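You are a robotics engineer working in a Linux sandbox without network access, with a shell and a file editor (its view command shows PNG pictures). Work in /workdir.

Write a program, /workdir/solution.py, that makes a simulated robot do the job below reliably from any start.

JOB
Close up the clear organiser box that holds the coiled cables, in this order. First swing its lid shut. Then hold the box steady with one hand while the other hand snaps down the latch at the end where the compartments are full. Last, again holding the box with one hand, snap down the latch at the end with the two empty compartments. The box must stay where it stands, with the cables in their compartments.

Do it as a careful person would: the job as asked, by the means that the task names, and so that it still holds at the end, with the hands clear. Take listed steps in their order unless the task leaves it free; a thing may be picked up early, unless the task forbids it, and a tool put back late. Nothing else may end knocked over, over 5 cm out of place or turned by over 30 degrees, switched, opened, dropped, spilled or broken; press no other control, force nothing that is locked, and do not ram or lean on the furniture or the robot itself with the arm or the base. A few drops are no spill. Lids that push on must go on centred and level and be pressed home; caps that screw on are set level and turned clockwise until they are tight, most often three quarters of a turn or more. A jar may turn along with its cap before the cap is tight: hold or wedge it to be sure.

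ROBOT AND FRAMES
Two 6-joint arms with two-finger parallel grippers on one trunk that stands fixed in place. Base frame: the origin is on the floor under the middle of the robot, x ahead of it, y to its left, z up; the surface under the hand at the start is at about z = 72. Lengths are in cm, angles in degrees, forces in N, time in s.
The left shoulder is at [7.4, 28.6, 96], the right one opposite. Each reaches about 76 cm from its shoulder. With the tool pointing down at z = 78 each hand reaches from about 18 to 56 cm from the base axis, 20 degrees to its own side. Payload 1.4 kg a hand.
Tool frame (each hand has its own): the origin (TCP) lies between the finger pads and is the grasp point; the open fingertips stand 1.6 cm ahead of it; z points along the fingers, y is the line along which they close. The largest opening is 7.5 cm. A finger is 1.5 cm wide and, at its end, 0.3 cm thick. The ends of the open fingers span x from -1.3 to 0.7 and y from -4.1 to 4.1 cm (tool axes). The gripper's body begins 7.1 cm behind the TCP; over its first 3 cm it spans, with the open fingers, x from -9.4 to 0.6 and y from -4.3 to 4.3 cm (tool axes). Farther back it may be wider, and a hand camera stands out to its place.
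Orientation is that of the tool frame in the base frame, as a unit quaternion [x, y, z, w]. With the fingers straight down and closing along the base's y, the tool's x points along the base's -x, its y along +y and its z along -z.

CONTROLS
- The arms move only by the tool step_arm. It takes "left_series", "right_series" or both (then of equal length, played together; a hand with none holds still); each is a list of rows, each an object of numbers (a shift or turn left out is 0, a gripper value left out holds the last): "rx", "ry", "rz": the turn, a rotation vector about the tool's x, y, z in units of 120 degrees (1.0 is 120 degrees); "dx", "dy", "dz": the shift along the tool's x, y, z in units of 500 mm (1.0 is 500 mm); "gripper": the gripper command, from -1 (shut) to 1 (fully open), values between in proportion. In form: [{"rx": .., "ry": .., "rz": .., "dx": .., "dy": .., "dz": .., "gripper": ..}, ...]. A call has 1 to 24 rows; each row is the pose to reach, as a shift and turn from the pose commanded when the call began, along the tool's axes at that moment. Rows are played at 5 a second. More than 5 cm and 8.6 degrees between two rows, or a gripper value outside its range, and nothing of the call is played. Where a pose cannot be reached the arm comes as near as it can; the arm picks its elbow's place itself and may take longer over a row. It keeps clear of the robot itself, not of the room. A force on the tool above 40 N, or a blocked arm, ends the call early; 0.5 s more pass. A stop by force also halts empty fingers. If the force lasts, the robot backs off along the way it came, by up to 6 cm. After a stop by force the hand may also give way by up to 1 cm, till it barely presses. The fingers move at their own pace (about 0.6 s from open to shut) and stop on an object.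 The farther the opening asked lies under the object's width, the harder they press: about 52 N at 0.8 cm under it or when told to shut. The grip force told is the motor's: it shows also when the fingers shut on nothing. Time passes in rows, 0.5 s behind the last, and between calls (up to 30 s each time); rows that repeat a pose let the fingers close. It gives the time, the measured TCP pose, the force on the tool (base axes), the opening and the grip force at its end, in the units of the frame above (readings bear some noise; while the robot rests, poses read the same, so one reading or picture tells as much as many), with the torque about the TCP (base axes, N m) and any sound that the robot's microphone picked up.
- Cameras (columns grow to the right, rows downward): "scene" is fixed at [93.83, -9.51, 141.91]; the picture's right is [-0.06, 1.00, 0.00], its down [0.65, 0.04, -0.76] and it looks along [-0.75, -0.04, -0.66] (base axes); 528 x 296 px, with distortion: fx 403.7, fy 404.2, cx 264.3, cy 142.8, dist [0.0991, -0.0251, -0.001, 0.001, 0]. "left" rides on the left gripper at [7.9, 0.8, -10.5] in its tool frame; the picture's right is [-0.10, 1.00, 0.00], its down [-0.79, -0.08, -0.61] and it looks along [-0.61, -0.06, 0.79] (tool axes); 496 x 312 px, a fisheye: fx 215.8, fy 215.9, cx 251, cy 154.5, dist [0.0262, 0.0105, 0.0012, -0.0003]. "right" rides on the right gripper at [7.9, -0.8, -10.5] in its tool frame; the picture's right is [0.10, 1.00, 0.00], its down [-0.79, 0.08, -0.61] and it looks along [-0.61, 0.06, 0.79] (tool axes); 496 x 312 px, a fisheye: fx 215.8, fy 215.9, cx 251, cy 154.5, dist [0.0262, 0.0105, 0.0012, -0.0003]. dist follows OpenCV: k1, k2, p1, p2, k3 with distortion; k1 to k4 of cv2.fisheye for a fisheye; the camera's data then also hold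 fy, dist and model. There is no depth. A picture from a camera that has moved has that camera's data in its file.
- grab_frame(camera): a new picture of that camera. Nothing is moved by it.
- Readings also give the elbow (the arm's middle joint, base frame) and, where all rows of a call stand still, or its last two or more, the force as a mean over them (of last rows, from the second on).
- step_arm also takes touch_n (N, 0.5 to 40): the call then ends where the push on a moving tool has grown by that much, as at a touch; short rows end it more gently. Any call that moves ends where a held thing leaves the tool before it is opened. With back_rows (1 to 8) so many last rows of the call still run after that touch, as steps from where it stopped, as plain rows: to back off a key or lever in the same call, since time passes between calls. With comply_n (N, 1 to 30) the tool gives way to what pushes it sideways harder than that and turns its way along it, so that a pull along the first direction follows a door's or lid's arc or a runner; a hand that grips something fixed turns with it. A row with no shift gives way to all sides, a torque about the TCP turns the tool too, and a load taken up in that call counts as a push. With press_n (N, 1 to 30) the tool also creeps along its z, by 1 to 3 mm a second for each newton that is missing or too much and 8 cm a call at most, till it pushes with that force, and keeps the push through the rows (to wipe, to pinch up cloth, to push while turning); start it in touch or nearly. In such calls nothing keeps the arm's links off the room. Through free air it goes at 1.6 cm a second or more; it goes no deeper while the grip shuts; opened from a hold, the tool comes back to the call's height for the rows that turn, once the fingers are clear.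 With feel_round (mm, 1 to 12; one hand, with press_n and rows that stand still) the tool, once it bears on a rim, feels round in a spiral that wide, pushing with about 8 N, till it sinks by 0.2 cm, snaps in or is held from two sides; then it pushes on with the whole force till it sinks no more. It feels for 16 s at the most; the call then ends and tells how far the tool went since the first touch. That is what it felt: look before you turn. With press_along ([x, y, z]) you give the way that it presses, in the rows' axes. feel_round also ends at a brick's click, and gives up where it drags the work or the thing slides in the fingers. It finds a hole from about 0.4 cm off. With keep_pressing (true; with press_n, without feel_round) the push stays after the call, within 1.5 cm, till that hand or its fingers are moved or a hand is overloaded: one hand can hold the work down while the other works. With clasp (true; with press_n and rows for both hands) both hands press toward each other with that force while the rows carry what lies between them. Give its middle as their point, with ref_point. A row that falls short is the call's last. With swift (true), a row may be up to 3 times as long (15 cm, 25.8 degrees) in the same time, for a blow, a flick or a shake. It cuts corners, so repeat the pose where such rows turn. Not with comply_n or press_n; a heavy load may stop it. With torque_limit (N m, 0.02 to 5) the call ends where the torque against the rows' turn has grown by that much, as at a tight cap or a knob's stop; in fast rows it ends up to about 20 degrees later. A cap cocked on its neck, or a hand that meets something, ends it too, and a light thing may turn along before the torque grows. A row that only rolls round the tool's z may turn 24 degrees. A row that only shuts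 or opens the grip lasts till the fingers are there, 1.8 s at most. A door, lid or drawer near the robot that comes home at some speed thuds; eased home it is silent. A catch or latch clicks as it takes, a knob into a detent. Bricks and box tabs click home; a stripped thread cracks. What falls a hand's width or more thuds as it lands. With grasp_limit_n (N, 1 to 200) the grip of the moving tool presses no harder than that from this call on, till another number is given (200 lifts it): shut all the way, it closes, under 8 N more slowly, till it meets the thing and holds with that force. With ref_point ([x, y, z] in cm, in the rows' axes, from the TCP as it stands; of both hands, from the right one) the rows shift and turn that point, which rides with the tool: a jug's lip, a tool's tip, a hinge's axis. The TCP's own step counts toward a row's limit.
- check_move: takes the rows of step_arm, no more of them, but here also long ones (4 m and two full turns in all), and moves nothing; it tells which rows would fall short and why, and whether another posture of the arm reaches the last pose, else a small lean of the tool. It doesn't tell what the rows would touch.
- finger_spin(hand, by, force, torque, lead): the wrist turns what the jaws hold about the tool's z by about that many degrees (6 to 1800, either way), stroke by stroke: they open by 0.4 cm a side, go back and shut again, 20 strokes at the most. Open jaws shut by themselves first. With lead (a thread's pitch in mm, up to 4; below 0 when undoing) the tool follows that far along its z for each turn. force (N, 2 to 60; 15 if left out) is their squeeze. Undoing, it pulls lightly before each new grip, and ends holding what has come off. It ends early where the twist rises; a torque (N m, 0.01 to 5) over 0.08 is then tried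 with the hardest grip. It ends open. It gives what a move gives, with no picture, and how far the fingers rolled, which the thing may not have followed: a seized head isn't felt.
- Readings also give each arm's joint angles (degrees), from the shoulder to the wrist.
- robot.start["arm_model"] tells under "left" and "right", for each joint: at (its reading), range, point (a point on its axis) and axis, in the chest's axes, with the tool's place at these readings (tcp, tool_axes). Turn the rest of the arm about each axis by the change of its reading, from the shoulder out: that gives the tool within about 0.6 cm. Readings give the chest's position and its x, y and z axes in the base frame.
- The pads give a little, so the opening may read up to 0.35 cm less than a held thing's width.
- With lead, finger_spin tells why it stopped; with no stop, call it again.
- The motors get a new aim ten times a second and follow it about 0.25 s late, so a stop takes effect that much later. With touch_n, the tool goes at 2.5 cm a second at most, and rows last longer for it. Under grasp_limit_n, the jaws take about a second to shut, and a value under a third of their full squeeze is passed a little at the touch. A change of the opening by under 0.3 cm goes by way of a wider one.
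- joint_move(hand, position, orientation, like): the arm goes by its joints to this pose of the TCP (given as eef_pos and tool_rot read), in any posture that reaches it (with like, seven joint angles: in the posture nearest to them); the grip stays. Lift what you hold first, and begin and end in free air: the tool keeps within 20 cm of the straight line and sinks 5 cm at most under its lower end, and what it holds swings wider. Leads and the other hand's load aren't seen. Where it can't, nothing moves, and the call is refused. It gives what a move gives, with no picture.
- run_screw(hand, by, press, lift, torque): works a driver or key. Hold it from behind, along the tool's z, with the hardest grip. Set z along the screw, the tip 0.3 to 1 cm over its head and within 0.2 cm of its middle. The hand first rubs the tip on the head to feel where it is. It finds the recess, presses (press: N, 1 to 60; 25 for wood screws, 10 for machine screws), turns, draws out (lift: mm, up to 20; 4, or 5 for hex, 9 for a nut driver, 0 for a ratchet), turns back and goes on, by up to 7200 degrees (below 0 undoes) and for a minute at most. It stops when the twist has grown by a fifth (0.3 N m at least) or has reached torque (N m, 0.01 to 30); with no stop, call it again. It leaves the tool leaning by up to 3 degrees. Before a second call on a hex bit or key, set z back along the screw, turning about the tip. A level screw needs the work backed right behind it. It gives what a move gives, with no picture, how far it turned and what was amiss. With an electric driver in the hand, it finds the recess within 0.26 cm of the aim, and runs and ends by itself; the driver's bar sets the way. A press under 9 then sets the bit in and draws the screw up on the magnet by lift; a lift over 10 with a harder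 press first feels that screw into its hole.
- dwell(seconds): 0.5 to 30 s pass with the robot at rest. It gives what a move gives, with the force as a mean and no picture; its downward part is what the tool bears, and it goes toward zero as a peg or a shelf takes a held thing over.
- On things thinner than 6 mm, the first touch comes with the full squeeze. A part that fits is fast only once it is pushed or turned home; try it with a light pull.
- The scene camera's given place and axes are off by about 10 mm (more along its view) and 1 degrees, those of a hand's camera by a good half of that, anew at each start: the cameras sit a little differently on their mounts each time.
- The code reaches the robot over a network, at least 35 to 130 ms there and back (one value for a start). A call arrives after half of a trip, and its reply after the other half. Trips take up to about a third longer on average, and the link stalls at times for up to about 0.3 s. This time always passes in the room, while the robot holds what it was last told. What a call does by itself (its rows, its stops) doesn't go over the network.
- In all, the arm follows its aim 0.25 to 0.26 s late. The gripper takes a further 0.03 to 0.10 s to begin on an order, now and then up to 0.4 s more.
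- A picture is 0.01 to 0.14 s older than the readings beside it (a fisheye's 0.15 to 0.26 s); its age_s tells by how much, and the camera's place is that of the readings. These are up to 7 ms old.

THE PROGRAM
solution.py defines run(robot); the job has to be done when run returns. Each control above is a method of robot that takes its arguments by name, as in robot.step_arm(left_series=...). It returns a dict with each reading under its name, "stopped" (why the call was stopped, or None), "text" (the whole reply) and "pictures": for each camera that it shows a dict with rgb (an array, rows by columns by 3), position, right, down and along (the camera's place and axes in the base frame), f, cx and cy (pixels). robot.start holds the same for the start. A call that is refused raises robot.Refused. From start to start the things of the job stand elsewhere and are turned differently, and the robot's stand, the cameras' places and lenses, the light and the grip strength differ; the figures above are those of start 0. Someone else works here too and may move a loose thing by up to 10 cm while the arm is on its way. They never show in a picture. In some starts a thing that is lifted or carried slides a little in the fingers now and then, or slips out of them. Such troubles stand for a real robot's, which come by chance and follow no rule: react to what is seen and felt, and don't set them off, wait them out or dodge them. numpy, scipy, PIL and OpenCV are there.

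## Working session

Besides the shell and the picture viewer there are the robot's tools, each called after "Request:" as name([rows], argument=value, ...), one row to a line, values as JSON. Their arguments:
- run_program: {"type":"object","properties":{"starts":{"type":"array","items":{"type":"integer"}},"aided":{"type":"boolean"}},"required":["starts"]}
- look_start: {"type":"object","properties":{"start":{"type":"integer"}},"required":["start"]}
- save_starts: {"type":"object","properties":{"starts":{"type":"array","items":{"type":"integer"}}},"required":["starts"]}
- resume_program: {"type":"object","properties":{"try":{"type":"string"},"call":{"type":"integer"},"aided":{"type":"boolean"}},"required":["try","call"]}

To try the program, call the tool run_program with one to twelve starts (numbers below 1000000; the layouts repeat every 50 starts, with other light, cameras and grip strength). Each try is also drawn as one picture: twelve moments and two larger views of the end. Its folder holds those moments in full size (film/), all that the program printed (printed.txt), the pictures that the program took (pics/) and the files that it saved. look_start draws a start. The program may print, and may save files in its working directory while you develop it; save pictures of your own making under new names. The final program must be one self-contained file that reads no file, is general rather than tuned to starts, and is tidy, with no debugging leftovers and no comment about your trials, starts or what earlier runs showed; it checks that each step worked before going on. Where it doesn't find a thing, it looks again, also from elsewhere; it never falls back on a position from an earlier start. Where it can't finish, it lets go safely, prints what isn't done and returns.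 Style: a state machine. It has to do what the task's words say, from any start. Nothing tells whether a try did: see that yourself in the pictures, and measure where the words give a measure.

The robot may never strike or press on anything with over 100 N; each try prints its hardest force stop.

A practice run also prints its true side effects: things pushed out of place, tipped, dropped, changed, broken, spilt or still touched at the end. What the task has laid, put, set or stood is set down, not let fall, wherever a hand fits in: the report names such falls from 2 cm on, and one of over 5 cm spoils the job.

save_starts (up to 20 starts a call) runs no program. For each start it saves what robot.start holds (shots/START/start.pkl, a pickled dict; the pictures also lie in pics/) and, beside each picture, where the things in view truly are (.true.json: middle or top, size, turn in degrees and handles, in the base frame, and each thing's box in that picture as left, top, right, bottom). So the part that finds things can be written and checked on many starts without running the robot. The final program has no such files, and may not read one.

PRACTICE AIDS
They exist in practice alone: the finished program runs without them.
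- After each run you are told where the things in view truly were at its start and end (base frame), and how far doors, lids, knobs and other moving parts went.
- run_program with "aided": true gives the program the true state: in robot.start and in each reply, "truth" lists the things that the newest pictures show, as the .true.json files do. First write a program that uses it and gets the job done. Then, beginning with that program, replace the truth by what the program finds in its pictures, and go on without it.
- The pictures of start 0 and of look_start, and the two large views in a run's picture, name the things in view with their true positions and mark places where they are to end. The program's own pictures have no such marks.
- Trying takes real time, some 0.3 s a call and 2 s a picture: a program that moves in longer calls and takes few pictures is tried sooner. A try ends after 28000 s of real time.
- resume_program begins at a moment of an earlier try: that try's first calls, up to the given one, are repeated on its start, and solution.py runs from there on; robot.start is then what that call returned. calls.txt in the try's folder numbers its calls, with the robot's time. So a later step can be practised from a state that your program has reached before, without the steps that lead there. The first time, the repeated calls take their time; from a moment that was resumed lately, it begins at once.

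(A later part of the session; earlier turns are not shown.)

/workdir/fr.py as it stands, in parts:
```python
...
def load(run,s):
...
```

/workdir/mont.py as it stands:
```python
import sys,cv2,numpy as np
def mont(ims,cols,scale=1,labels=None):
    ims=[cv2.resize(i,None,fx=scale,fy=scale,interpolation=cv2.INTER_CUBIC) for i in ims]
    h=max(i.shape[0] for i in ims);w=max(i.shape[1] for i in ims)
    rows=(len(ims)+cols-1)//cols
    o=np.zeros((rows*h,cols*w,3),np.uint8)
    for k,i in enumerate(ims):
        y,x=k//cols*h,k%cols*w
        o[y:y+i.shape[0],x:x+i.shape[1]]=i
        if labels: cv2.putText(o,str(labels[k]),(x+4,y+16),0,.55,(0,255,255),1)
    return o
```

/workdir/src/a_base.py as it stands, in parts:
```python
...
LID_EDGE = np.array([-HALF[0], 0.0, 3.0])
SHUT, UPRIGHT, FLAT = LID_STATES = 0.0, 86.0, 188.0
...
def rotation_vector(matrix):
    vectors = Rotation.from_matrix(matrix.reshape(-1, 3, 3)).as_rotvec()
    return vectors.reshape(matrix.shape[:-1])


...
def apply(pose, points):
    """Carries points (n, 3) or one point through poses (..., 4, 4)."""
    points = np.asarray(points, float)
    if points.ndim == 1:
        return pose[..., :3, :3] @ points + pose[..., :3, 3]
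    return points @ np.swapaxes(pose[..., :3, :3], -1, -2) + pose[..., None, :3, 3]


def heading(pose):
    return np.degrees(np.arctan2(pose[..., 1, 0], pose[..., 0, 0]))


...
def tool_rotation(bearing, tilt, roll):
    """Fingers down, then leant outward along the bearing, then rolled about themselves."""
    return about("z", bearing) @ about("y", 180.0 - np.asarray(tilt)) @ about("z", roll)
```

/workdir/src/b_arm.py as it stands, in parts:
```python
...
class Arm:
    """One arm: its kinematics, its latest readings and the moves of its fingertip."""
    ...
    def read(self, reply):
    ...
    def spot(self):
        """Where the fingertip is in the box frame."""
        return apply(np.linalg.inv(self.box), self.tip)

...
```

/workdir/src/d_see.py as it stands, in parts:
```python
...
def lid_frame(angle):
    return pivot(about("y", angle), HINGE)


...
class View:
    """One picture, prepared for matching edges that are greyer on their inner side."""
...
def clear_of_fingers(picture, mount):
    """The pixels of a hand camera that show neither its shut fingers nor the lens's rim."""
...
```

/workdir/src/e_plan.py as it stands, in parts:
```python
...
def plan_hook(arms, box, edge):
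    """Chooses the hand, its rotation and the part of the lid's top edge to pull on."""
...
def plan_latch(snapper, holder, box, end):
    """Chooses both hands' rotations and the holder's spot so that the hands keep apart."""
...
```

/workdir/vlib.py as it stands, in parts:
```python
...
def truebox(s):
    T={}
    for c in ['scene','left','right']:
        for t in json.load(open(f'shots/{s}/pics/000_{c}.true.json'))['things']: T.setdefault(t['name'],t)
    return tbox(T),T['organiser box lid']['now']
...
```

```bash
cd /workdir; cat > plan_test.py <<'EOF'
from vlib import *
for f in('b_arm','e_plan'): exec(open(f'src/{f}.py').read())
import multiprocessing as mp
np.set_printoptions(precision=1)
def desc(R,box):
    z=R[:,2];b=np.degrees(np.arctan2(z[1],z[0]));t=np.degrees(np.arccos(-z[2]));r=np.degrees(rotation_vector(tool_rotation(b,t,0.).T@R)[2])
    return f'b{b-heading(box):3.0f} t{t:2.0f} r{r:3.0f}'
def one(s,shift=(0,0,0)):
    st=pickle.load(open(f'shots/{s}/start.pkl','rb'));R=types.SimpleNamespace(start=st)
    L,Rr=Arm(R,'left'),Arm(R,'right');box,_=truebox(s);t0=time.time();box[:3,3]+=shift
    for a in(L,Rr):p=st['pictures'][a.side];a.eye=View(p,free=clear_of_fingers(p,a.mount))
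    o=f'{s} {box[:2,3]} {heading(box):.0f} '
    try:a,r,spot=plan_hook([L,Rr],box,apply(lid_frame(UPRIGHT),LID_EDGE));o+=f'{a.side[0]} {desc(r,box)} {spot[1]:.0f}'
    except Setback as e:o+=str(e)
    for sn,ho,e in((L,Rr,1),(Rr,L,-1)):
        try:r1,r2,hold=plan_latch(sn,ho,box,e);o+=f' | {desc(r1,box)} / {desc(r2,box)} {hold[:2]}'
        except Setback as e:o+=str(e)
    return o+' %.1f'%(time.time()-t0)
if __name__=='__main__':
    with mp.Pool(2) as p:
        for r in p.imap(one,map(int,sys.argv[1:])):print(r)
EOF
export OMP_NUM_THREADS=1 OPENBLAS_NUM_THREADS=1; time python plan_test.py $(seq 0 39)
```

```text
0 [ 47.1 -15.2] -15 r b 31 t30 r-90 0 | b-40 t35 r 75 / b 49 t10 r -0 [3.2 1.5] | b 40 t30 r-75 / b-45 t30 r  0 [1. 3.] 3.8
1 [47.6 16.1] -15 l b -3 t30 r 90 0 | b-40 t40 r 45 / b106 t45 r-70 [3.2 1.5] | b 40 t35 r-75 / b-50 t10 r -0 [ 3.2 -1.5] 5.6
2 [58.6  3.3] -15 l b-26 t45 r 90 0 | b-20 t35 r105 / b 91 t40 r-70 [3.2 1.5] | b 50 t45 r-30 / b-39 t30 r  0 [1. 3.] 5.4
3 [54.3  2.3] -15 l b-28 t35 r 90 0 | b-20 t35 r105 / b 92 t35 r-70 [3.2 1.5] | b 50 t45 r-30 / b-42 t25 r -0 [1. 3.] 5.3
4 [51.   5.5] -15 l b-12 t30 r 90 0 | b-20 t35 r105 / b 97 t30 r-35 [3.2 1.5] | b 50 t45 r-30 / b-10 t10 r -0 [1. 3.] 3.3
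5 [45.7 10.8] -15 l b -9 t30 r 90 0 | b-30 t30 r 90 / b104 t30 r-70 [3.2 1.5] | b 40 t45 r-45 / b-42 t10 r -0 [ 3.2 -1.5] 3.0
6 [49.2  7.3] -15 l b-11 t30 r 90 0 | b-20 t35 r105 / b 99 t35 r-70 [3.2 1.5] | b 40 t40 r-75 / b-43 t15 r  0 [ 3.2 -1.5] 3.0
7 [40.9  8.5] -15 r b 57 t30 r-75 0 | b-30 t30 r 90 / b106 t30 r-70 [3.2 1.5] | b 30 t40 r-60 / b-47 t10 r  0 [ 3.2 -1.5] 3.9
8 [45.6 10.9] -15 l b -9 t30 r 90 0 | b-30 t30 r 90 / b104 t30 r-70 [3.2 1.5] | b 40 t45 r-45 / b-42 t10 r -0 [ 3.2 -1.5] 3.1
9 [45.6 -9.6] -15 r b 38 t30 r-75 0 | b-40 t40 r 45 / b 41 t10 r  0 [3.2 1.5] | b 40 t35 r-75 / b-42 t20 r  0 [1. 3.] 2.9
10 [53.2 -3.7] -15 r b 40 t30 r-90 0 | b-40 t35 r 75 / b 41 t15 r -0 [ 1. -3.] | b 50 t45 r-30 / b-47 t30 r  0 [1. 3.] 2.3
11 [49.7  6.9] -15 l b-11 t30 r 90 0 | b-20 t35 r105 / b 99 t35 r-70 [3.2 1.5] | b 40 t45 r-45 / b-44 t15 r -0 [ 3.2 -1.5] 4.3
12 [44.5 12. ] -15 l b -9 t30 r 90 0 | b-40 t30 r 75 / b105 t35 r-70 [3.2 1.5] | b 40 t45 r-45 / b-41 t10 r -0 [ 3.2 -1.5] 2.4
13 [48.2 -7. ] -15 r b 39 t30 r-75 0 | b-30 t30 r 90 / b 42 t10 r -0 [3.2 1.5] | b 50 t45 r-30 / b-38 t20 r  0 [1. 3.] 3.0
14 [54.1 -3.6] 30 l b-60 t35 r 90 0 | b-50 t45 r 30 / b 41 t25 r  0 [ 1. -3.] | b 30 t50 r-60 / b-108 t25 r 70 [ 3.2 -1.5] 4.9
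15 [55.  0.] 30 l b-56 t35 r 75 0 | b-50 t45 r 30 / b 44 t30 r  0 [ 1. -3.] | b 40 t40 r-45 / b-104 t45 r 70 [ 3.2 -1.5] 5.1
16 [62.4  1.2] -15 r b 56 t50 r-90 0 | b-30 t30 r 90 / b 88 t50 r-70 [3.2 1.5] | b 50 t45 r-30 / b-39 t40 r  0 [1. 3.] 12.7
17 [60.9 -4.4] -15 r b 37 t45 r-90 0 | b-20 t35 r105 / b 84 t35 r-70 [3.2 1.5] | b 50 t45 r-30 / b-29 t40 r  0 [1. 3.] 3.0
18 [53.7 -8.6] -15 r b 35 t30 r-75 0 | b-40 t35 r 75 / b 36 t10 r  0 [ 1. -3.] | b 40 t45 r-45 / b-51 t35 r  0 [1. 3.] 10.0
19 [67.5 -3.9] -15 r b 50 t60 r-90 0 | b-40 t45 r 45 / b 82 t55 r-70 [3.2 1.5] | b 50 t45 r-30 / b-56 t60 r 70 [1. 3.] 6.8
20 [61.9 -0.4] -15 r b 39 t50 r-90 0 | b-40 t35 r 75 / b 87 t45 r-70 [3.2 1.5] | b 50 t45 r-30 / b-26 t40 r  0 [1. 3.] 4.9
21 [55.5  1. ] -15 r b 43 t40 r-75 0 | b-20 t35 r105 / b 44 t25 r  0 [ 1. -3.] | b 50 t45 r-30 / b-42 t25 r -0 [1. 3.] 4.6
22 [48.9  7.6] -15 l b-11 t30 r 90 0 | b-40 t35 r 75 / b100 t35 r-70 [3.2 1.5] | b 40 t50 r-45 / b-43 t10 r -0 [ 3.2 -1.5] 3.4
23 [53.8 -1.4] -15 r b 57 t30 r-90 0 | b-20 t35 r105 / b 43 t20 r  0 [ 1. -3.] | b 50 t45 r-30 / b-45 t25 r -0 [1. 3.] 3.2
24 [59.7 -2.6] -15 r b 38 t45 r-90 0 | b-20 t35 r105 / b 86 t35 r-70 [3.2 1.5] | b 50 t45 r-30 / b-28 t40 r  0 [1. 3.] 9.0
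25 [57.4 -5. ] -15 r b 52 t35 r-90 0 | b-20 t35 r105 / b 38 t20 r -0 [ 1. -3.] | b 50 t45 r-30 / b-31 t35 r  0 [1. 3.] 6.7
26 [55.8  0.5] -15 r b 43 t40 r-75 0 | b-20 t35 r105 / b 44 t25 r -0 [ 1. -3.] | b 50 t45 r-30 / b-42 t25 r -0 [1. 3.] 2.6
27 [48.5 -6.8] -15 r b 39 t30 r-75 0 | b-40 t35 r 75 / b 42 t10 r -0 [3.2 1.5] | b 50 t45 r-30 / b-38 t20 r -0 [1. 3.] 6.0
28 [50.3  6.2] -15 l b-12 t30 r 90 0 | b-20 t35 r105 / b 98 t35 r-70 [3.2 1.5] | b 40 t45 r-45 / b-44 t15 r  0 [ 3.2 -1.5] 6.7
29 [59.  -2.5] -15 r b 54 t40 r-90 0 | b-20 t35 r105 / b 86 t35 r-70 [3.2 1.5] | b 50 t45 r-30 / b-29 t35 r  0 [1. 3.] 4.3
30 [58.9  3.6] -15 l b-25 t45 r 90 0 | b-30 t30 r 90 / b 91 t45 r-70 [3.2 1.5] | b 50 t45 r-30 / b-38 t30 r  0 [1. 3.] 7.4
31 [43.5  6. ] -15 r b 54 t30 r-75 0 | b -0 t35 r120 / b 87 t20 r -0 [3.2 1.5] | b 40 t45 r-45 / b-48 t10 r  0 [ 3.2 -1.5] 3.0
32 [48.6 15. ] -15 l b -4 t30 r 90 0 | b-40 t45 r 45 / b105 t35 r-70 [3.2 1.5] | b 30 t40 r-60 / b-51 t10 r -0 [ 3.2 -1.5] 10.4
33 [51.2 -4.1] -15 r b 41 t30 r-75 0 | b-30 t30 r 90 / b 42 t10 r  0 [ 1. -3.] | b 50 t45 r-30 / b-49 t25 r  0 [1. 3.] 8.7
34 [45.6 -9.6] -15 r b 38 t30 r-75 0 | b-40 t40 r 45 / b 41 t10 r -0 [3.2 1.5] | b 40 t35 r-75 / b-42 t20 r -0 [1. 3.] 6.4
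35 [51.6  4.9] -15 l b-12 t30 r 90 0 | b-20 t35 r105 / b 96 t30 r-35 [3.2 1.5] | b 50 t45 r-30 / b-40 t15 r  0 [1. 3.] 8.3
36 [56.   0.8] -15 r b 43 t40 r-90 0 | b-20 t35 r105 / b 44 t25 r -0 [ 1. -3.] | b 50 t45 r-30 / b-42 t30 r  0 [1. 3.] 2.2
37 [59.6  4. ] -15 l b-25 t45 r 90 0 | b-40 t35 r 75 / b 91 t45 r-70 [3.2 1.5] | b 50 t45 r-30 / b-38 t35 r  0 [1. 3.] 6.1
38 [ 49.9 -12.5] -15 r b 33 t30 r-75 0 | b-30 t40 r 60 / b 51 t10 r  0 [3.2 1.5] | b 40 t35 r-75 / b-41 t30 r -0 [1. 3.] 3.3
39 [52.2 -3. ] -15 r b 41 t30 r-90 0 | b-30 t30 r 90 / b 42 t15 r  0 [ 1. -3.] | b 50 t45 r-30 / b-47 t25 r  0 [1. 3.] 4.9
real	1m55.940s
user	1m42.172s
sys	0m7.638s
```

Request:
run_program(starts=[0,7], aided=true)

```text
start 0: the program ran to its end; ended at 452 s after 305 calls; force stops 0; side effects: coil plug c was pushed out of place; coil plug a was pushed out of place; coil plug c was pushed out of place; picture: runs/015_start0/film.png
truly, at the start (base frame, cm): organiser box lid middle [53.7, -16.9, 81.3], turned to 86.3 degrees (shut 0.0, open 200.0); clear organiser box middle [46.9, -15.1, 73.3], turned -105.0 degrees; coiled ivory cable small plug middle [41.5, -14.5, 73.6], turned 160.0 degrees; coiled ivory cable wide plug middle [45.6, -15.2, 73.5], turned -172.0 degrees; coiled ivory cable middle [44.0, -14.1, 72.7]; back middle coiled white cable wide plug middle [48.7, -16.1, 73.4], turned 26.0 degrees; back middle coiled white cable middle [50.3, -16.2, 72.7]; front left coiled white cable wide plug middle [44.4, -7.4, 73.4], turned 17.0 degrees; back middle coiled white cable small plug middle [51.7, -14.3, 73.5], turned 29.0 degrees; front left coiled white cable middle [45.9, -8.1, 72.7]; back left coiled white cable wide plug middle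 [51.6, -11.0, 73.4], turned 113.0 degrees; front left coiled white cable small plug middle [47.8, -6.5, 73.4], turned 17.0 degrees; back left coiled white cable small plug middle [50.7, -7.5, 73.5], turned 111.0 degrees; back left coiled white cable middle [52.1, -9.2, 72.7]; right bench drawer middle [24.5, -31.3, 59.3], slid to 0.0 (shut 0.0, open 36.0)
truly, at the end (base frame, cm): organiser box lid middle [51.1, -15.9, 75.3], turned to -0.0 degrees (shut 0.0, open 200.0); clear organiser box middle [50.9, -15.8, 73.3], turned -107.0 degrees; left organiser box latch middle [46.4, -8.6, 74.4], turned to 0.0 degrees (shut 0.0, open 110.0); coiled ivory cable small plug middle [45.6, -15.0, 73.6], turned 158.0 degrees; coiled ivory cable wide plug middle [49.5, -15.6, 73.3], turned -165.0 degrees; coiled ivory cable middle [48.0, -14.8, 72.7]; back middle coiled white cable wide plug middle [52.8, -16.9, 73.4], turned 29.0 degrees; back middle coiled white cable middle [54.2, -17.0, 72.7]; front left coiled white cable wide plug middle [48.7, -8.3, 73.4], turned 22.0 degrees; front left coiled white cable middle [50.0, -8.7, 72.7]; back middle coiled white cable small plug middle [56.8, -15.6, 73.3], turned -2.0 degrees
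truly, parts that move: organiser box lid turns from 0 (shut) to 200 (open) degrees: 86.3 at the start, -0 to 86.3 on the way, -0 at the end; right bench drawer slides from 0 (shut) to 360 (open) mm: 0 at the start, 0 to 0 on the way, 0 at the end; right organiser box latch turns from 0 (shut) to 110 (open) degrees: 88 at the start, 15.2 to 88 on the way, 16 at the end; left bench drawer slides from 0 (shut) to 360 (open) mm: 0 at the start, 0 to 0 on the way, 0 at the end; left organiser box latch turns from 0 (shut) to 110 (open) degrees: 88 at the start, -0 to 88 on the way, 0 at the end
Setback: the latch is not surely snapped
Setback: the latch is not surely snapped
Setback: the latch is not surely snapped
Setback: the latch is not surely snapped
The box is closed up.

start 7: the program ran to its end; ended at 287 s after 200 calls; force stops 0; side effects: none; picture: runs/015_start7/film.png
truly, at the start (base frame, cm): organiser box lid middle [47.4, 6.8, 81.3], turned to 86.1 degrees (shut 0.0, open 200.0); clear organiser box middle [40.7, 8.6, 73.3], turned -105.0 degrees; coiled ivory cable small plug middle [35.3, 9.2, 73.5], turned 160.0 degrees; front left coiled white cable wide plug middle [38.1, 16.4, 73.4], turned 16.0 degrees; coiled ivory cable middle [37.7, 9.6, 72.7]; front left coiled white cable middle [39.7, 15.6, 72.7]; coiled ivory cable wide plug middle [39.3, 8.8, 73.3], turned -166.0 degrees; front left coiled white cable small plug middle [41.6, 17.2, 73.3], turned 16.0 degrees; back left coiled white cable small plug middle [44.4, 16.3, 73.5], turned 111.0 degrees; back middle coiled white cable wide plug middle [42.5, 7.7, 73.3], turned 25.0 degrees; back left coiled white cable wide plug middle [45.3, 12.7, 73.4], turned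 114.0 degrees; back middle coiled white cable small plug middle [45.3, 9.5, 73.5], turned 31.0 degrees; back left coiled white cable middle [45.9, 14.5, 72.7]; back middle coiled white cable middle [44.1, 7.5, 72.7]
truly, at the end (base frame, cm): organiser box lid middle [43.7, 7.0, 75.3], turned to -0.0 degrees (shut 0.0, open 200.0); clear organiser box middle [43.5, 7.0, 73.3], turned -95.0 degrees; left organiser box latch middle [37.6, 13.2, 74.4], turned to 0.0 degrees (shut 0.0, open 110.0); right organiser box latch middle [36.7, 2.0, 74.4], turned to 0.0 degrees (shut 0.0, open 110.0); front left coiled white cable wide plug middle [39.8, 13.9, 73.4], turned 33.0 degrees; front left coiled white cable small plug middle [43.6, 15.5, 73.4], turned 6.0 degrees; coiled ivory cable small plug middle [38.1, 6.7, 73.5], turned 171.0 degrees; front left coiled white cable middle [41.2, 13.9, 72.7]; back left coiled white cable small plug middle [46.0, 15.8, 73.5], turned 108.0 degrees; coiled ivory cable wide plug middle [42.1, 7.0, 73.3], turned -155.0 degrees; coiled ivory cable middle [40.4, 7.6, 72.7]; back left coiled white cable wide plug middle [47.8, 12.0, 73.3], turned 135.0 degrees; back middle coiled white cable wide plug middle [45.5, 6.4, 73.4], turned 39.0 degrees; back left coiled white cable middle [47.5, 13.7, 72.7]; back middle coiled white cable small plug middle [49.2, 8.4, 73.3], turned 11.0 degrees; back middle coiled white cable middle [46.9, 6.6, 72.7]
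truly, parts that move: organiser box lid turns from 0 (shut) to 200 (open) degrees: 86.1 at the start, -0 to 86.1 on the way, -0 at the end; right bench drawer slides from 0 (shut) to 360 (open) mm: 0 at the start, 0 to 0 on the way, 0 at the end; left bench drawer slides from 0 (shut) to 360 (open) mm: 0 at the start, 0 to 0 on the way, 0 at the end; right organiser box latch turns from 0 (shut) to 110 (open) degrees: 88 at the start, -0 to 88 on the way, 0 at the end; left organiser box latch turns from 0 (shut) to 110 (open) degrees: 88 at the start, 0 to 88 on the way, 0 at the end
Setback: the latch is not surely snapped
Setback: the latch is not surely snapped
The box is closed up.
```

```bash
cd /workdir; cut -c1-190 runs/015_start0/log.txt | head -120
```

```text
== prepare 22.3 [86.3, None, None] d[0. 0.] 0
   survey [ 47.8 -14. ] -14 q0.38 l0.25 f0.14 | [ 48.  -14.5] -17 q0.55 l0.41 f0.55 | [ 46.6 -17.5] -14 q0.65 l0.62 f0.22 |
== survey 26.4 [86.3, None, None] d[0. 0.] 0 [ 46.76 -17.12] -14.6 true [ 47.13 -15.16] -15.0 lid 86.0 full 0.91
   see 7 right q 0.45 lid 85 chg [-0.2   1.5   0.95] vs true [-0.07 -0.49  0.95] skew [ 3.3 -1.2 -4.1] tilt 30
      step_arm 54.2 None ['heard: thud']
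== shut_lid 54.2 [-0.0, None, 88.0] d[0. 0.] 0
   survey [ 47.7 -13.9] -14 q0.38 l0.26 f0.08 | [ 47.9 -14.8] -20 q0.44 l0.29 f0.20 | [ 46.5 -17.5] -15 q0.48 l0.28 f0.29 |
== survey 61.1 [-0.0, None, 88.0] d[0. 0.] 0 [ 46.79 -16.83] -15.6 true [ 47.13 -15.16] -15.0 lid 0.0 full 1.48
   see 11 left q 0.41 lid -0 chg [ 0.23  1.35 -0.06] vs true [ 0.35 -0.35 -0.06] skew [-1.1 -0.3  1.7] tilt 40
   see 12 right q 0.45 lid -0 chg [-0.52  1.24 -0.29] vs true [-0.16  0.89 -0.29] skew [ 2.  -0.  -2.7] tilt 10
== approach_latch 83.6 [-0.0, 88.0, 88.0] d[0. 0.] 0
== hold_box 89.4 [-0.0, 88.0, 88.0] d[0. 0.] 0 [3.2  1.5  3.25] [2.97 1.28 3.76] [ 0.63  0.47 -9.75]
   see 13 left q 0.40 lid -0 chg [-0.04  0.01 -0.04] vs true [ 0.31 -0.35 -0.1 ] skew [-1.1 -0.2  2. ] tilt 40
   see 14 left q 0.37 lid -0 chg [ 0.02 -0.12  0.04] vs true [ 0.34 -0.46 -0.06] skew [-0.7 -0.4  2. ] tilt 40
      step_arm 101.5 None ['heard: click']
== fold_flap 101.5 [-0.0, 16.0, 88.0] d[0. 0.] 0 [-7.87  5.75  1.11]
     push [-0.0, 15.5, 88.0] d[0. 0.] 0 [-7.35  5.88  1.31] [ 5.42 -1.16 -2.94] hold [-0.04 -0.04 -0.03] [ 0.29  0.22 -9.26]
     push [-0.0, 15.3, 88.0] d[0. 0.] 0 [-7.32  5.9   1.31] [ 6.49 -1.25 -3.1 ] hold [-0.03 -0.03 -0.03] [ 0.31  0.24 -9.3 ]
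     push [-0.0, 15.1, 88.0] d[0. 0.] 0 [-7.3   5.91  1.31] [ 7.31 -1.19 -3.3 ] hold [-0.07  0.03 -0.02] [-0.09  0.25 -9.43]
     push [-0.0, 14.9, 88.0] d[0. 0.] 0 [-7.27  5.93  1.31] [ 7.49 -0.86 -3.05] hold [-0.07  0.04 -0.03] [-0.62  0.16 -9.32]
     push [-0.0, 15.6, 88.0] d[0.17 0.14] -1 [-7.1   6.18  1.34] [ 6.65 -0.36 -1.69] hold [ 0.02  0.12 -0.04] [-1.79 -0.32 -8.59]
      step_arm 107.8 None ['heard: click']
     push [-0.0, -0.0, 88.0] d[0.17 0.14] -1 [-6.63  6.39  1.36] [ 5.36 -0.06 -0.46] hold [ 0.04  0.18 -0.04] [-2.54 -0.51 -8.36]
     push [-0.0, -0.0, 88.0] d[0.26 0.17] -1 [-6.62  6.41  1.37] [ 6.39 -0.1  -0.97] hold [ 0.06  0.21 -0.03] [-2.96 -0.47 -8.51]
     push [-0.0, -0.0, 88.0] d[0.26 0.17] -1 [-6.58  6.43  1.39] [ 7.12 -0.   -1.05] hold [ 0.06  0.21 -0.04] [-3.77 -0.69 -8.09]
     push [-0.0, -0.0, 88.0] d[0.24 0.26] -2 [-6.48  6.54  1.37] [ 8.12 -0.24 -1.48] hold [ 0.06  0.23 -0.04] [-4.81 -1.16 -7.36]
     push [-0.0, -0.0, 88.0] d[0.33 0.29] -2 [-6.44  6.7   1.43] [ 9.08 -0.35 -1.61] hold [ 0.03  0.29 -0.05] [-5.48 -1.35 -7.08]
     push [-0.0, -0.0, 87.9] d[0.4  0.41] -3 [-6.31  6.86  1.4 ] [ 9.07 -0.19 -1.11] hold [ 0.08  0.34 -0.05] [-6.31 -1.7  -6.69]
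     push [-0.0, -0.0, 87.9] d[0.52 0.74] -5 [-6.01  7.42  1.44] [7.22 0.19 0.76] hold [ 0.15  0.57 -0.04] [-7.25 -2.16 -6.34]
     push [-0.0, -0.0, 87.9] d[0.49 0.84] -5 [-5.95  7.61  1.46] [ 8.85 -0.3  -0.21] hold [ 0.16  0.63 -0.03] [-7.63 -2.18 -6.51]
     push [-0.0, 0.0, 87.9] d[0.49 0.84] -5 [-6.91  5.76  1.32] [-0.38 -0.24  0.44] hold [ 0.47  0.46 -0.  ] [-2.78 -2.16 -6.18]
== snap_flap 116.6 [-0.0, 0.0, 87.9] d[0.49 0.84] -5
   see 15 left q 0.28 lid 0 chg [ 0.8   0.87 -0.1 ] vs true [ 0.68 -0.38 -0.16] skew [-0.3 -1.   0.2] tilt 40
!! the latch is not surely snapped
== check_latch 128.0 [-0.0, 0.0, 87.9] d[0.49 0.84] -5 {1: np.float64(88.0), -1: 88.0} 1
== prepare 128.0 [-0.0, 0.0, 87.9] d[0.49 0.84] -5
   survey [ 47.3 -11.9] -22 q0.37 l0.16 f0.02 | [ 49.3 -15.4] -23 q0.48 l0.29 f0.01 | [ 47.1 -16.8] -20 q0.48 l0.25 f0.31 |
== survey 132.5 [-0.0, 0.0, 87.9] d[0.49 0.84] -5 [ 47.54 -16.18] -21.1 true [ 47.83 -14.48] -20.0 lid 0.0 full 1.82
   see 19 left q 0.38 lid -0 chg [-0.04  1.08 -0.3 ] vs true [ 0.29 -0.62 -0.3 ] skew [-1.2 -0.4  2.2] tilt 40
   see 20 right q 0.37 lid -0 chg [-0.87  1.03  0.15] vs true [-0.57  0.43  0.15] skew [ 0.6 -1.3 -2.8] tilt 10
== approach_latch 155.8 [-0.0, 0.0, 87.9] d[0.49 0.84] -5
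== hold_box 161.5 [-0.0, 0.0, 87.9] d[0.49 0.84] -5 [3.2  1.5  3.25] [3.28 1.39 3.34] [-0.28 -0.29 -8.3 ]
   see 21 left q 0.38 lid -0 chg [0.03 0.06 0.02] vs true [ 0.32 -0.56 -0.27] skew [-1.1 -0.3  2.1] tilt 40
   see 22 left q 0.35 lid -0 chg [-0.14  0.11  0.21] vs true [ 0.18 -0.45 -0.06] skew [-0.8 -0.7  2.1] tilt 40
== fold_flap 173.7 [-0.0, 0.0, 87.9] d[0.49 0.84] -5 [-7.84  5.51  1.17]
     push [-0.0, -0.0, 87.9] d[0.49 0.84] -5 [-6.98  5.75  1.55] [ 4.85 -0.92 -3.29] hold [-0.03 -0.07 -0.1 ] [-0.29 -0.32 -8.24]
     push [-0.0, -0.0, 87.9] d[0.49 0.84] -5 [-6.95  5.8   1.55] [ 5.33 -0.78 -3.15] hold [-0.02 -0.07 -0.1 ] [-0.29 -0.31 -8.26]
     push [-0.0, -0.0, 87.9] d[0.49 0.84] -5 [-6.93  5.84  1.54] [ 5.73 -0.64 -3.17] hold [-0.13  0.02 -0.09] [-0.67 -0.25 -8.47]
     push [-0.0, -0.0, 87.9] d[0.49 0.84] -5 [-6.9   5.86  1.55] [ 6.27 -0.47 -2.87] hold [-0.15  0.04 -0.1 ] [-1.14 -0.32 -8.42]
     push [-0.0, -0.0, 87.9] d[0.49 0.84] -5 [-6.87  5.89  1.52] [ 7.12 -0.46 -2.96] hold [-0.19  0.05 -0.1 ] [-1.6  -0.32 -8.42]
     push [-0.0, -0.0, 87.9] d[0.49 0.84] -5 [-6.81  5.94  1.55] [ 8.38 -0.64 -3.4 ] hold [-0.17  0.07 -0.1 ] [-2.06 -0.29 -8.51]
     push [-0.0, -0.0, 87.9] d[0.59 0.86] -5 [-6.79  5.96  1.54] [ 9.18 -0.6  -3.47] hold [-0.21  0.08 -0.12] [-2.58 -0.34 -8.38]
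     push [-0.0, -0.0, 87.9] d[0.59 0.86] -6 [-6.69  6.3   1.5 ] [ 8.66 -0.42 -2.25] hold [-0.2   0.1  -0.12] [-3.03 -0.3  -8.5 ]
     push [-0.0, -0.0, 87.9] d[0.56 0.95] -6 [-6.61  6.37  1.51] [ 9.15 -0.35 -2.17] hold [-0.12  0.18 -0.12] [-3.58 -0.37 -8.54]
     push [-0.0, -0.0, 87.9] d[0.66 0.98] -6 [-6.56  6.45  1.52] [10.37 -0.58 -2.95] hold [-0.11  0.22 -0.13] [-4.48 -0.77 -7.95]
     push [-0.0, -0.0, 87.9] d[0.76 1.  ] -7 [-6.48  6.58  1.56] [11.22 -0.69 -3.14] hold [-0.09  0.27 -0.13] [-5.07 -0.82 -7.91]
     push [-0.0, -0.0, 87.9] d[0.73 1.1 ] -7 [-6.43  6.65  1.54] [11.82 -0.7  -3.54] hold [-0.1   0.29 -0.13] [-5.52 -0.81 -7.97]
     push [-0.0, -0.0, 87.9] d[0.83 1.12] -7 [-6.33  6.86  1.53] [10.81 -0.21 -1.99] hold [-0.08  0.35 -0.14] [-6.1  -0.99 -7.81]
     push [-0.0, 0.0, 87.9] d[0.83 1.12] -7 [-6.94  5.78  1.33] [ 0.49 -0.58 -0.54] hold [ 0.27  0.17 -0.08] [-1.24 -1.06 -7.38]
== snap_flap 189.0 [-0.0, 0.0, 87.9] d[0.83 1.12] -7
   see 23 left q 0.34 lid -0 chg [ 0.48  0.25 -0.12] vs true [ 0.37 -0.51 -0.19] skew [-0.5 -0.9  1.1] tilt 40
!! the latch is not surely snapped
== check_latch 199.9 [-0.0, 0.0, 87.9] d[0.83 1.12] -7 {1: np.float64(92.0), -1: 88.0} 1
== prepare 199.9 [-0.0, 0.0, 87.9] d[0.83 1.12] -7
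   survey [ 49.1 -13.8] -22 q0.42 l0.24 f0.13 | [ 48.8 -13. ] -27 q0.45 l0.38 f0.26 | [ 47.7 -16.6] -22 q0.47 l0.20 f0.30 |
== survey 204.6 [-0.0, 0.0, 87.9] d[0.83 1.12] -7 [ 48.   -15.69] -22.9 true [ 48.22 -14.29] -22.0 lid 0.0 full 2.52
   see 27 left q 0.43 lid -0 chg [-0.24  1.18  0.16] vs true [ 0.09 -0.2   0.16] skew [-0.6  0.4  1.9] tilt 30
   see 28 right q 0.36 lid -0 chg [-0.73  0.58  0.22] vs true [-0.63  0.39  0.22] skew [ 0.9 -1.8 -3.2] tilt 10
== approach_latch 224.8 [-0.0, 0.0, 87.9] d[0.83 1.12] -7
== hold_box 230.7 [-0.0, 0.0, 87.9] d[0.83 1.12] -7 [3.2  1.5  3.25] [3.2  1.4  3.27] [-0.04 -0.04 -8.71]
   see 29 left q 0.40 lid -0 chg [ 0.03  0.04 -0.08] vs true [ 0.12 -0.16  0.09] skew [-0.8 -0.1  1.9] tilt 30
   see 30 left q 0.41 lid -0 chg [ 0.07 -0.05 -0.08] vs true [ 0.18 -0.21  0.  ] skew [-0.6  0.1  2. ] tilt 30
== fold_flap 240.4 [-0.0, 0.0, 87.9] d[0.83 1.12] -7 [-7.72  5.47  1.31]
     push [-0.0, -0.0, 87.9] d[0.83 1.12] -7 [-7.21  5.53  1.4 ] [ 5.62 -0.51 -3.53] hold [-0.03 -0.06 -0.09] [ 0.1   0.18 -9.02]
     push [-0.0, -0.0, 87.9] d[0.83 1.12] -7 [-7.18  5.56  1.4 ] [ 5.59 -0.28 -2.67] hold [-0.03 -0.06 -0.09] [ 0.1   0.18 -9.02]
     push [-0.0, -0.0, 87.9] d[0.83 1.12] -7 [-7.15  5.65  1.38] [ 6.14 -0.29 -2.82] hold [-0.07 -0.   -0.1 ] [-0.47 -0.02 -8.78]
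     push [-0.0, -0.0, 87.9] d[0.83 1.12] -7 [-7.14  5.77  1.37] [ 5.99 -0.1  -2.06] hold [-0.13  0.   -0.1 ] [-0.93 -0.03 -8.77]
     push [-0.0, -0.0, 87.9] d[0.83 1.12] -7 [-7.13  5.79  1.38] [ 7.63 -0.29 -2.62] hold [-0.14  0.   -0.1 ] [-1.6  -0.21 -8.47]
     push [-0.0, -0.0, 87.8] d[0.83 1.12] -7 [-7.09  5.83  1.43] [ 8.44 -0.29 -3.04] hold [-0.19  0.04 -0.1 ] [-2.01 -0.18 -8.56]
     push [-0.0, -0.0, 87.8] d[0.83 1.12] -8 [-7.07  5.88  1.42] [ 9.01 -0.24 -2.99] hold [-0.19  0.04 -0.11] [-2.51 -0.31 -8.42]
     push [-0.0, -0.0, 87.8] d[0.9  1.24] -8 [-6.98  5.96  1.41] [ 9.33 -0.2  -2.65] hold [-0.17  0.15 -0.1 ] [-3.15 -0.47 -8.31]
     push [-0.0, -0.0, 87.8] d[0.9  1.24] -8 [-6.95  6.    1.42] [10.06 -0.2  -2.92] hold [-0.2   0.12 -0.13] [-3.39 -0.2  -8.65]
     push [-0.0, -0.0, 87.8] d[0.99 1.27] -8 [-6.84  6.18  1.45] [ 9.92 -0.14 -2.3 ] hold [-0.14  0.21 -0.12] [-4.35 -0.69 -8.06]
     push [-0.0, -0.0, 87.8] d[0.97 1.36] -9 [-6.81  6.24  1.46] [11.07 -0.25 -2.52] hold [-0.14  0.24 -0.11] [-4.76 -0.64 -8.22]
     push [-0.0, -0.0, 87.8] d[1.06 1.39] -9 [-6.67  6.46  1.48] [11.05 -0.33 -2.16] hold [-0.12  0.34 -0.11] [-5.23 -0.71 -8.23]
     push [-0.0, -0.0, 87.8] d[1.04 1.48] -10 [-6.61  6.62  1.48] [10.73 -0.19 -1.56] hold [-0.11  0.37 -0.11] [-6.04 -1.1  -7.76]
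     push [-0.0, 0.0, 87.8] d[1.04 1.48] -10 [-6.99  5.65  1.37] [ 1.03 -0.42 -0.62] hold [ 0.18  0.21 -0.07] [-1.03 -0.92 -7.72]
== snap_flap 255.4 [-0.0, 0.0, 87.8] d[1.04 1.48] -10
   see 31 left q 0.43 lid -0 chg [0.33 0.53 0.06] vs true [ 0.35 -0.05  0.06] skew [-0.3 -0.7  0. ] tilt 30
!! the latch is not surely snapped
== check_latch 266.5 [-0.0, 0.0, 87.8] d[1.04 1.48] -10 {1: np.float64(0.0), -1: 88.0} 1
== prepare 266.5 [-0.0, 0.0, 87.8] d[1.04 1.48] -10
   survey [ 49.  -12.7] -23 q0.38 l0.26 f0.08 | [ 49.5 -13.6] -29 q0.45 l0.38 f0.21 | [ 47.9 -16.3] -23 q0.44 l0.19 f0.29 |
== survey 270.4 [-0.0, 0.0, 87.8] d[1.04 1.48] -10 [ 48.32 -15.45] -24.3 true [ 48.52 -14.  ] -25.0 lid 0.0 full 3.10
   see 35 left q 0.46 lid -0 chg [-0.09  1.49  0.06] vs true [0.32 0.09 0.06] skew [-0.5 -0.   1. ] tilt 30
   see 36 right q 0.35 lid -0 chg [-0.91  0.36  0.07] vs true [-0.59  0.44  0.07] skew [ 1.1 -0.7 -3.9] tilt 10
== approach_latch 292.5 [-0.0, 0.0, 87.8] d[1.04 1.48] -10
== hold_box 298.5 [-0.0, 0.0, 87.8] d[1.04 1.48] -10 [3.2  1.5  3.25] [3.21 1.29 3.43] [-0.04  0.04 -8.67]
   see 37 left q 0.43 lid -0 chg [-0.    0.01  0.04] vs true [0.32 0.1  0.09] skew [-0.5 -0.1  1. ] tilt 30
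   see 38 left q 0.43 lid -0 chg [-0.08 -0.1   0.05] vs true [ 0.24 -0.    0.14] skew [-0.3 -0.3  1. ] tilt 30
== fold_flap 311.5 [-0.0, 0.0, 87.8] d[1.04 1.48] -10 [-7.6   5.6   1.31]
     push [-0.0, -0.0, 87.8] d[1.04 1.48] -10 [-7.17  5.75  1.46] [ 4.16 -0.33 -2.33] hold [ 0.02 -0.11 -0.1 ] [ 0.06  0.24 -8.9 ]
     push [-0.0, -0.0, 87.8] d[1.04 1.48] -10 [-7.12  5.83  1.46] [ 4.5  -0.27 -1.85] hold [ 0.02 -0.11 -0.1 ] [ 0.06  0.24 -8.89]
     push [-0.0, -0.0, 87.8] d[1.13 1.51] -10 [-7.11  5.85  1.48] [ 5.7  -0.34 -2.34] hold [-0.03 -0.09 -0.11] [-0.6   0.06 -8.66]
     push [-0.0, -0.0, 87.8] d[1.13 1.51] -10 [-7.08  5.86  1.49] [ 6.32 -0.29 -2.56] hold [-0.06  0.01 -0.1 ] [-1.03 -0.04 -8.73]
     push [-0.0, -0.0, 87.8] d[1.13 1.51] -10 [-7.08  5.82  1.51] [ 7.69 -0.32 -3.25] hold [-0.06 -0.   -0.11] [-1.48  0.07 -8.78]
     push [-0.0, -0.0, 87.8] d[1.13 1.51] -10 [-7.06  5.86  1.52] [ 8.44 -0.31 -3.71] hold [-0.09  0.02 -0.12] [-1.95  0.07 -8.79]
     push [-0.0, -0.0, 87.8] d[1.13 1.51] -10 [-7.03  5.9   1.5 ] [ 8.79 -0.2  -3.3 ] hold [-0.1   0.02 -0.13] [-2.74 -0.29 -8.27]
     push [-0.0, -0.0, 87.8] d[1.13 1.51] -10 [-7.01  5.96  1.54] [ 9.88 -0.26 -3.49] hold [-0.16  0.01 -0.13] [-3.05 -0.13 -8.49]
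     push [-0.0, -0.0, 87.8] d[1.13 1.51] -10 [-6.95  6.02  1.55] [10.48 -0.28 -3.76] hold [-0.1   0.06 -0.12] [-3.63 -0.22 -8.48]
     push [-0.0, -0.0, 87.8] d[1.13 1.5 ] -11 [-6.92  6.07  1.56] [11.59 -0.34 -3.96] hold [-0.13  0.07 -0.12] [-3.93 -0.03 -8.78]
     push [-0.0, -0.0, 87.8] d[1.2  1.62] -11 [-6.86  6.18  1.6 ] [12.49 -0.45 -4.08] hold [-0.13  0.1  -0.13] [-4.57 -0.26 -8.47]
     push [-0.0, -0.0, 87.8] d[1.2  1.62] -11 [-6.77  6.31  1.63] [13.15 -0.53 -4.15] hold [-0.15  0.13 -0.15] [-4.91 -0.17 -8.59]
     push [-0.0, -0.0, 87.8] d[1.27 1.74] -12 [-6.65  6.48  1.69] [14.17 -0.78 -4.72] hold [-0.15  0.18 -0.15] [-5.77 -0.64 -8.03]
     push [-0.0, 0.0, 87.8] d[1.27 1.74] -12 [-6.96  5.78  1.47] [ 0.64 -0.39 -0.3 ] hold [ 0.22  0.05 -0.09] [-1.03 -0.85 -7.46]
== snap_flap 326.5 [-0.0, 0.0, 87.8] d[1.27 1.74] -12
   see 39 left q 0.44 lid -0 chg [ 0.33  0.26 -0.08] vs true [ 0.38 -0.02  0.07] skew [ 0.  -0.7 -0.6] tilt 30
== check_latch 337.4 [-0.0, 0.0, 87.8] d[1.27 1.74] -12 {1: 0.0, -1: 88.0} 1
   see 40 right q 0.37 lid -0 chg [-1.01  1.17 -0.01] vs true [-0.69  1.09 -0.01] skew [ 3.9 -0.4 -4.2] tilt 40
   see 41 left q 0.40 lid -0 chg [ 1.24 -1.63  0.06] vs true [ 0.62 -0.47  0.06] skew [-0.1  0.3 -1.5] tilt 35
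```

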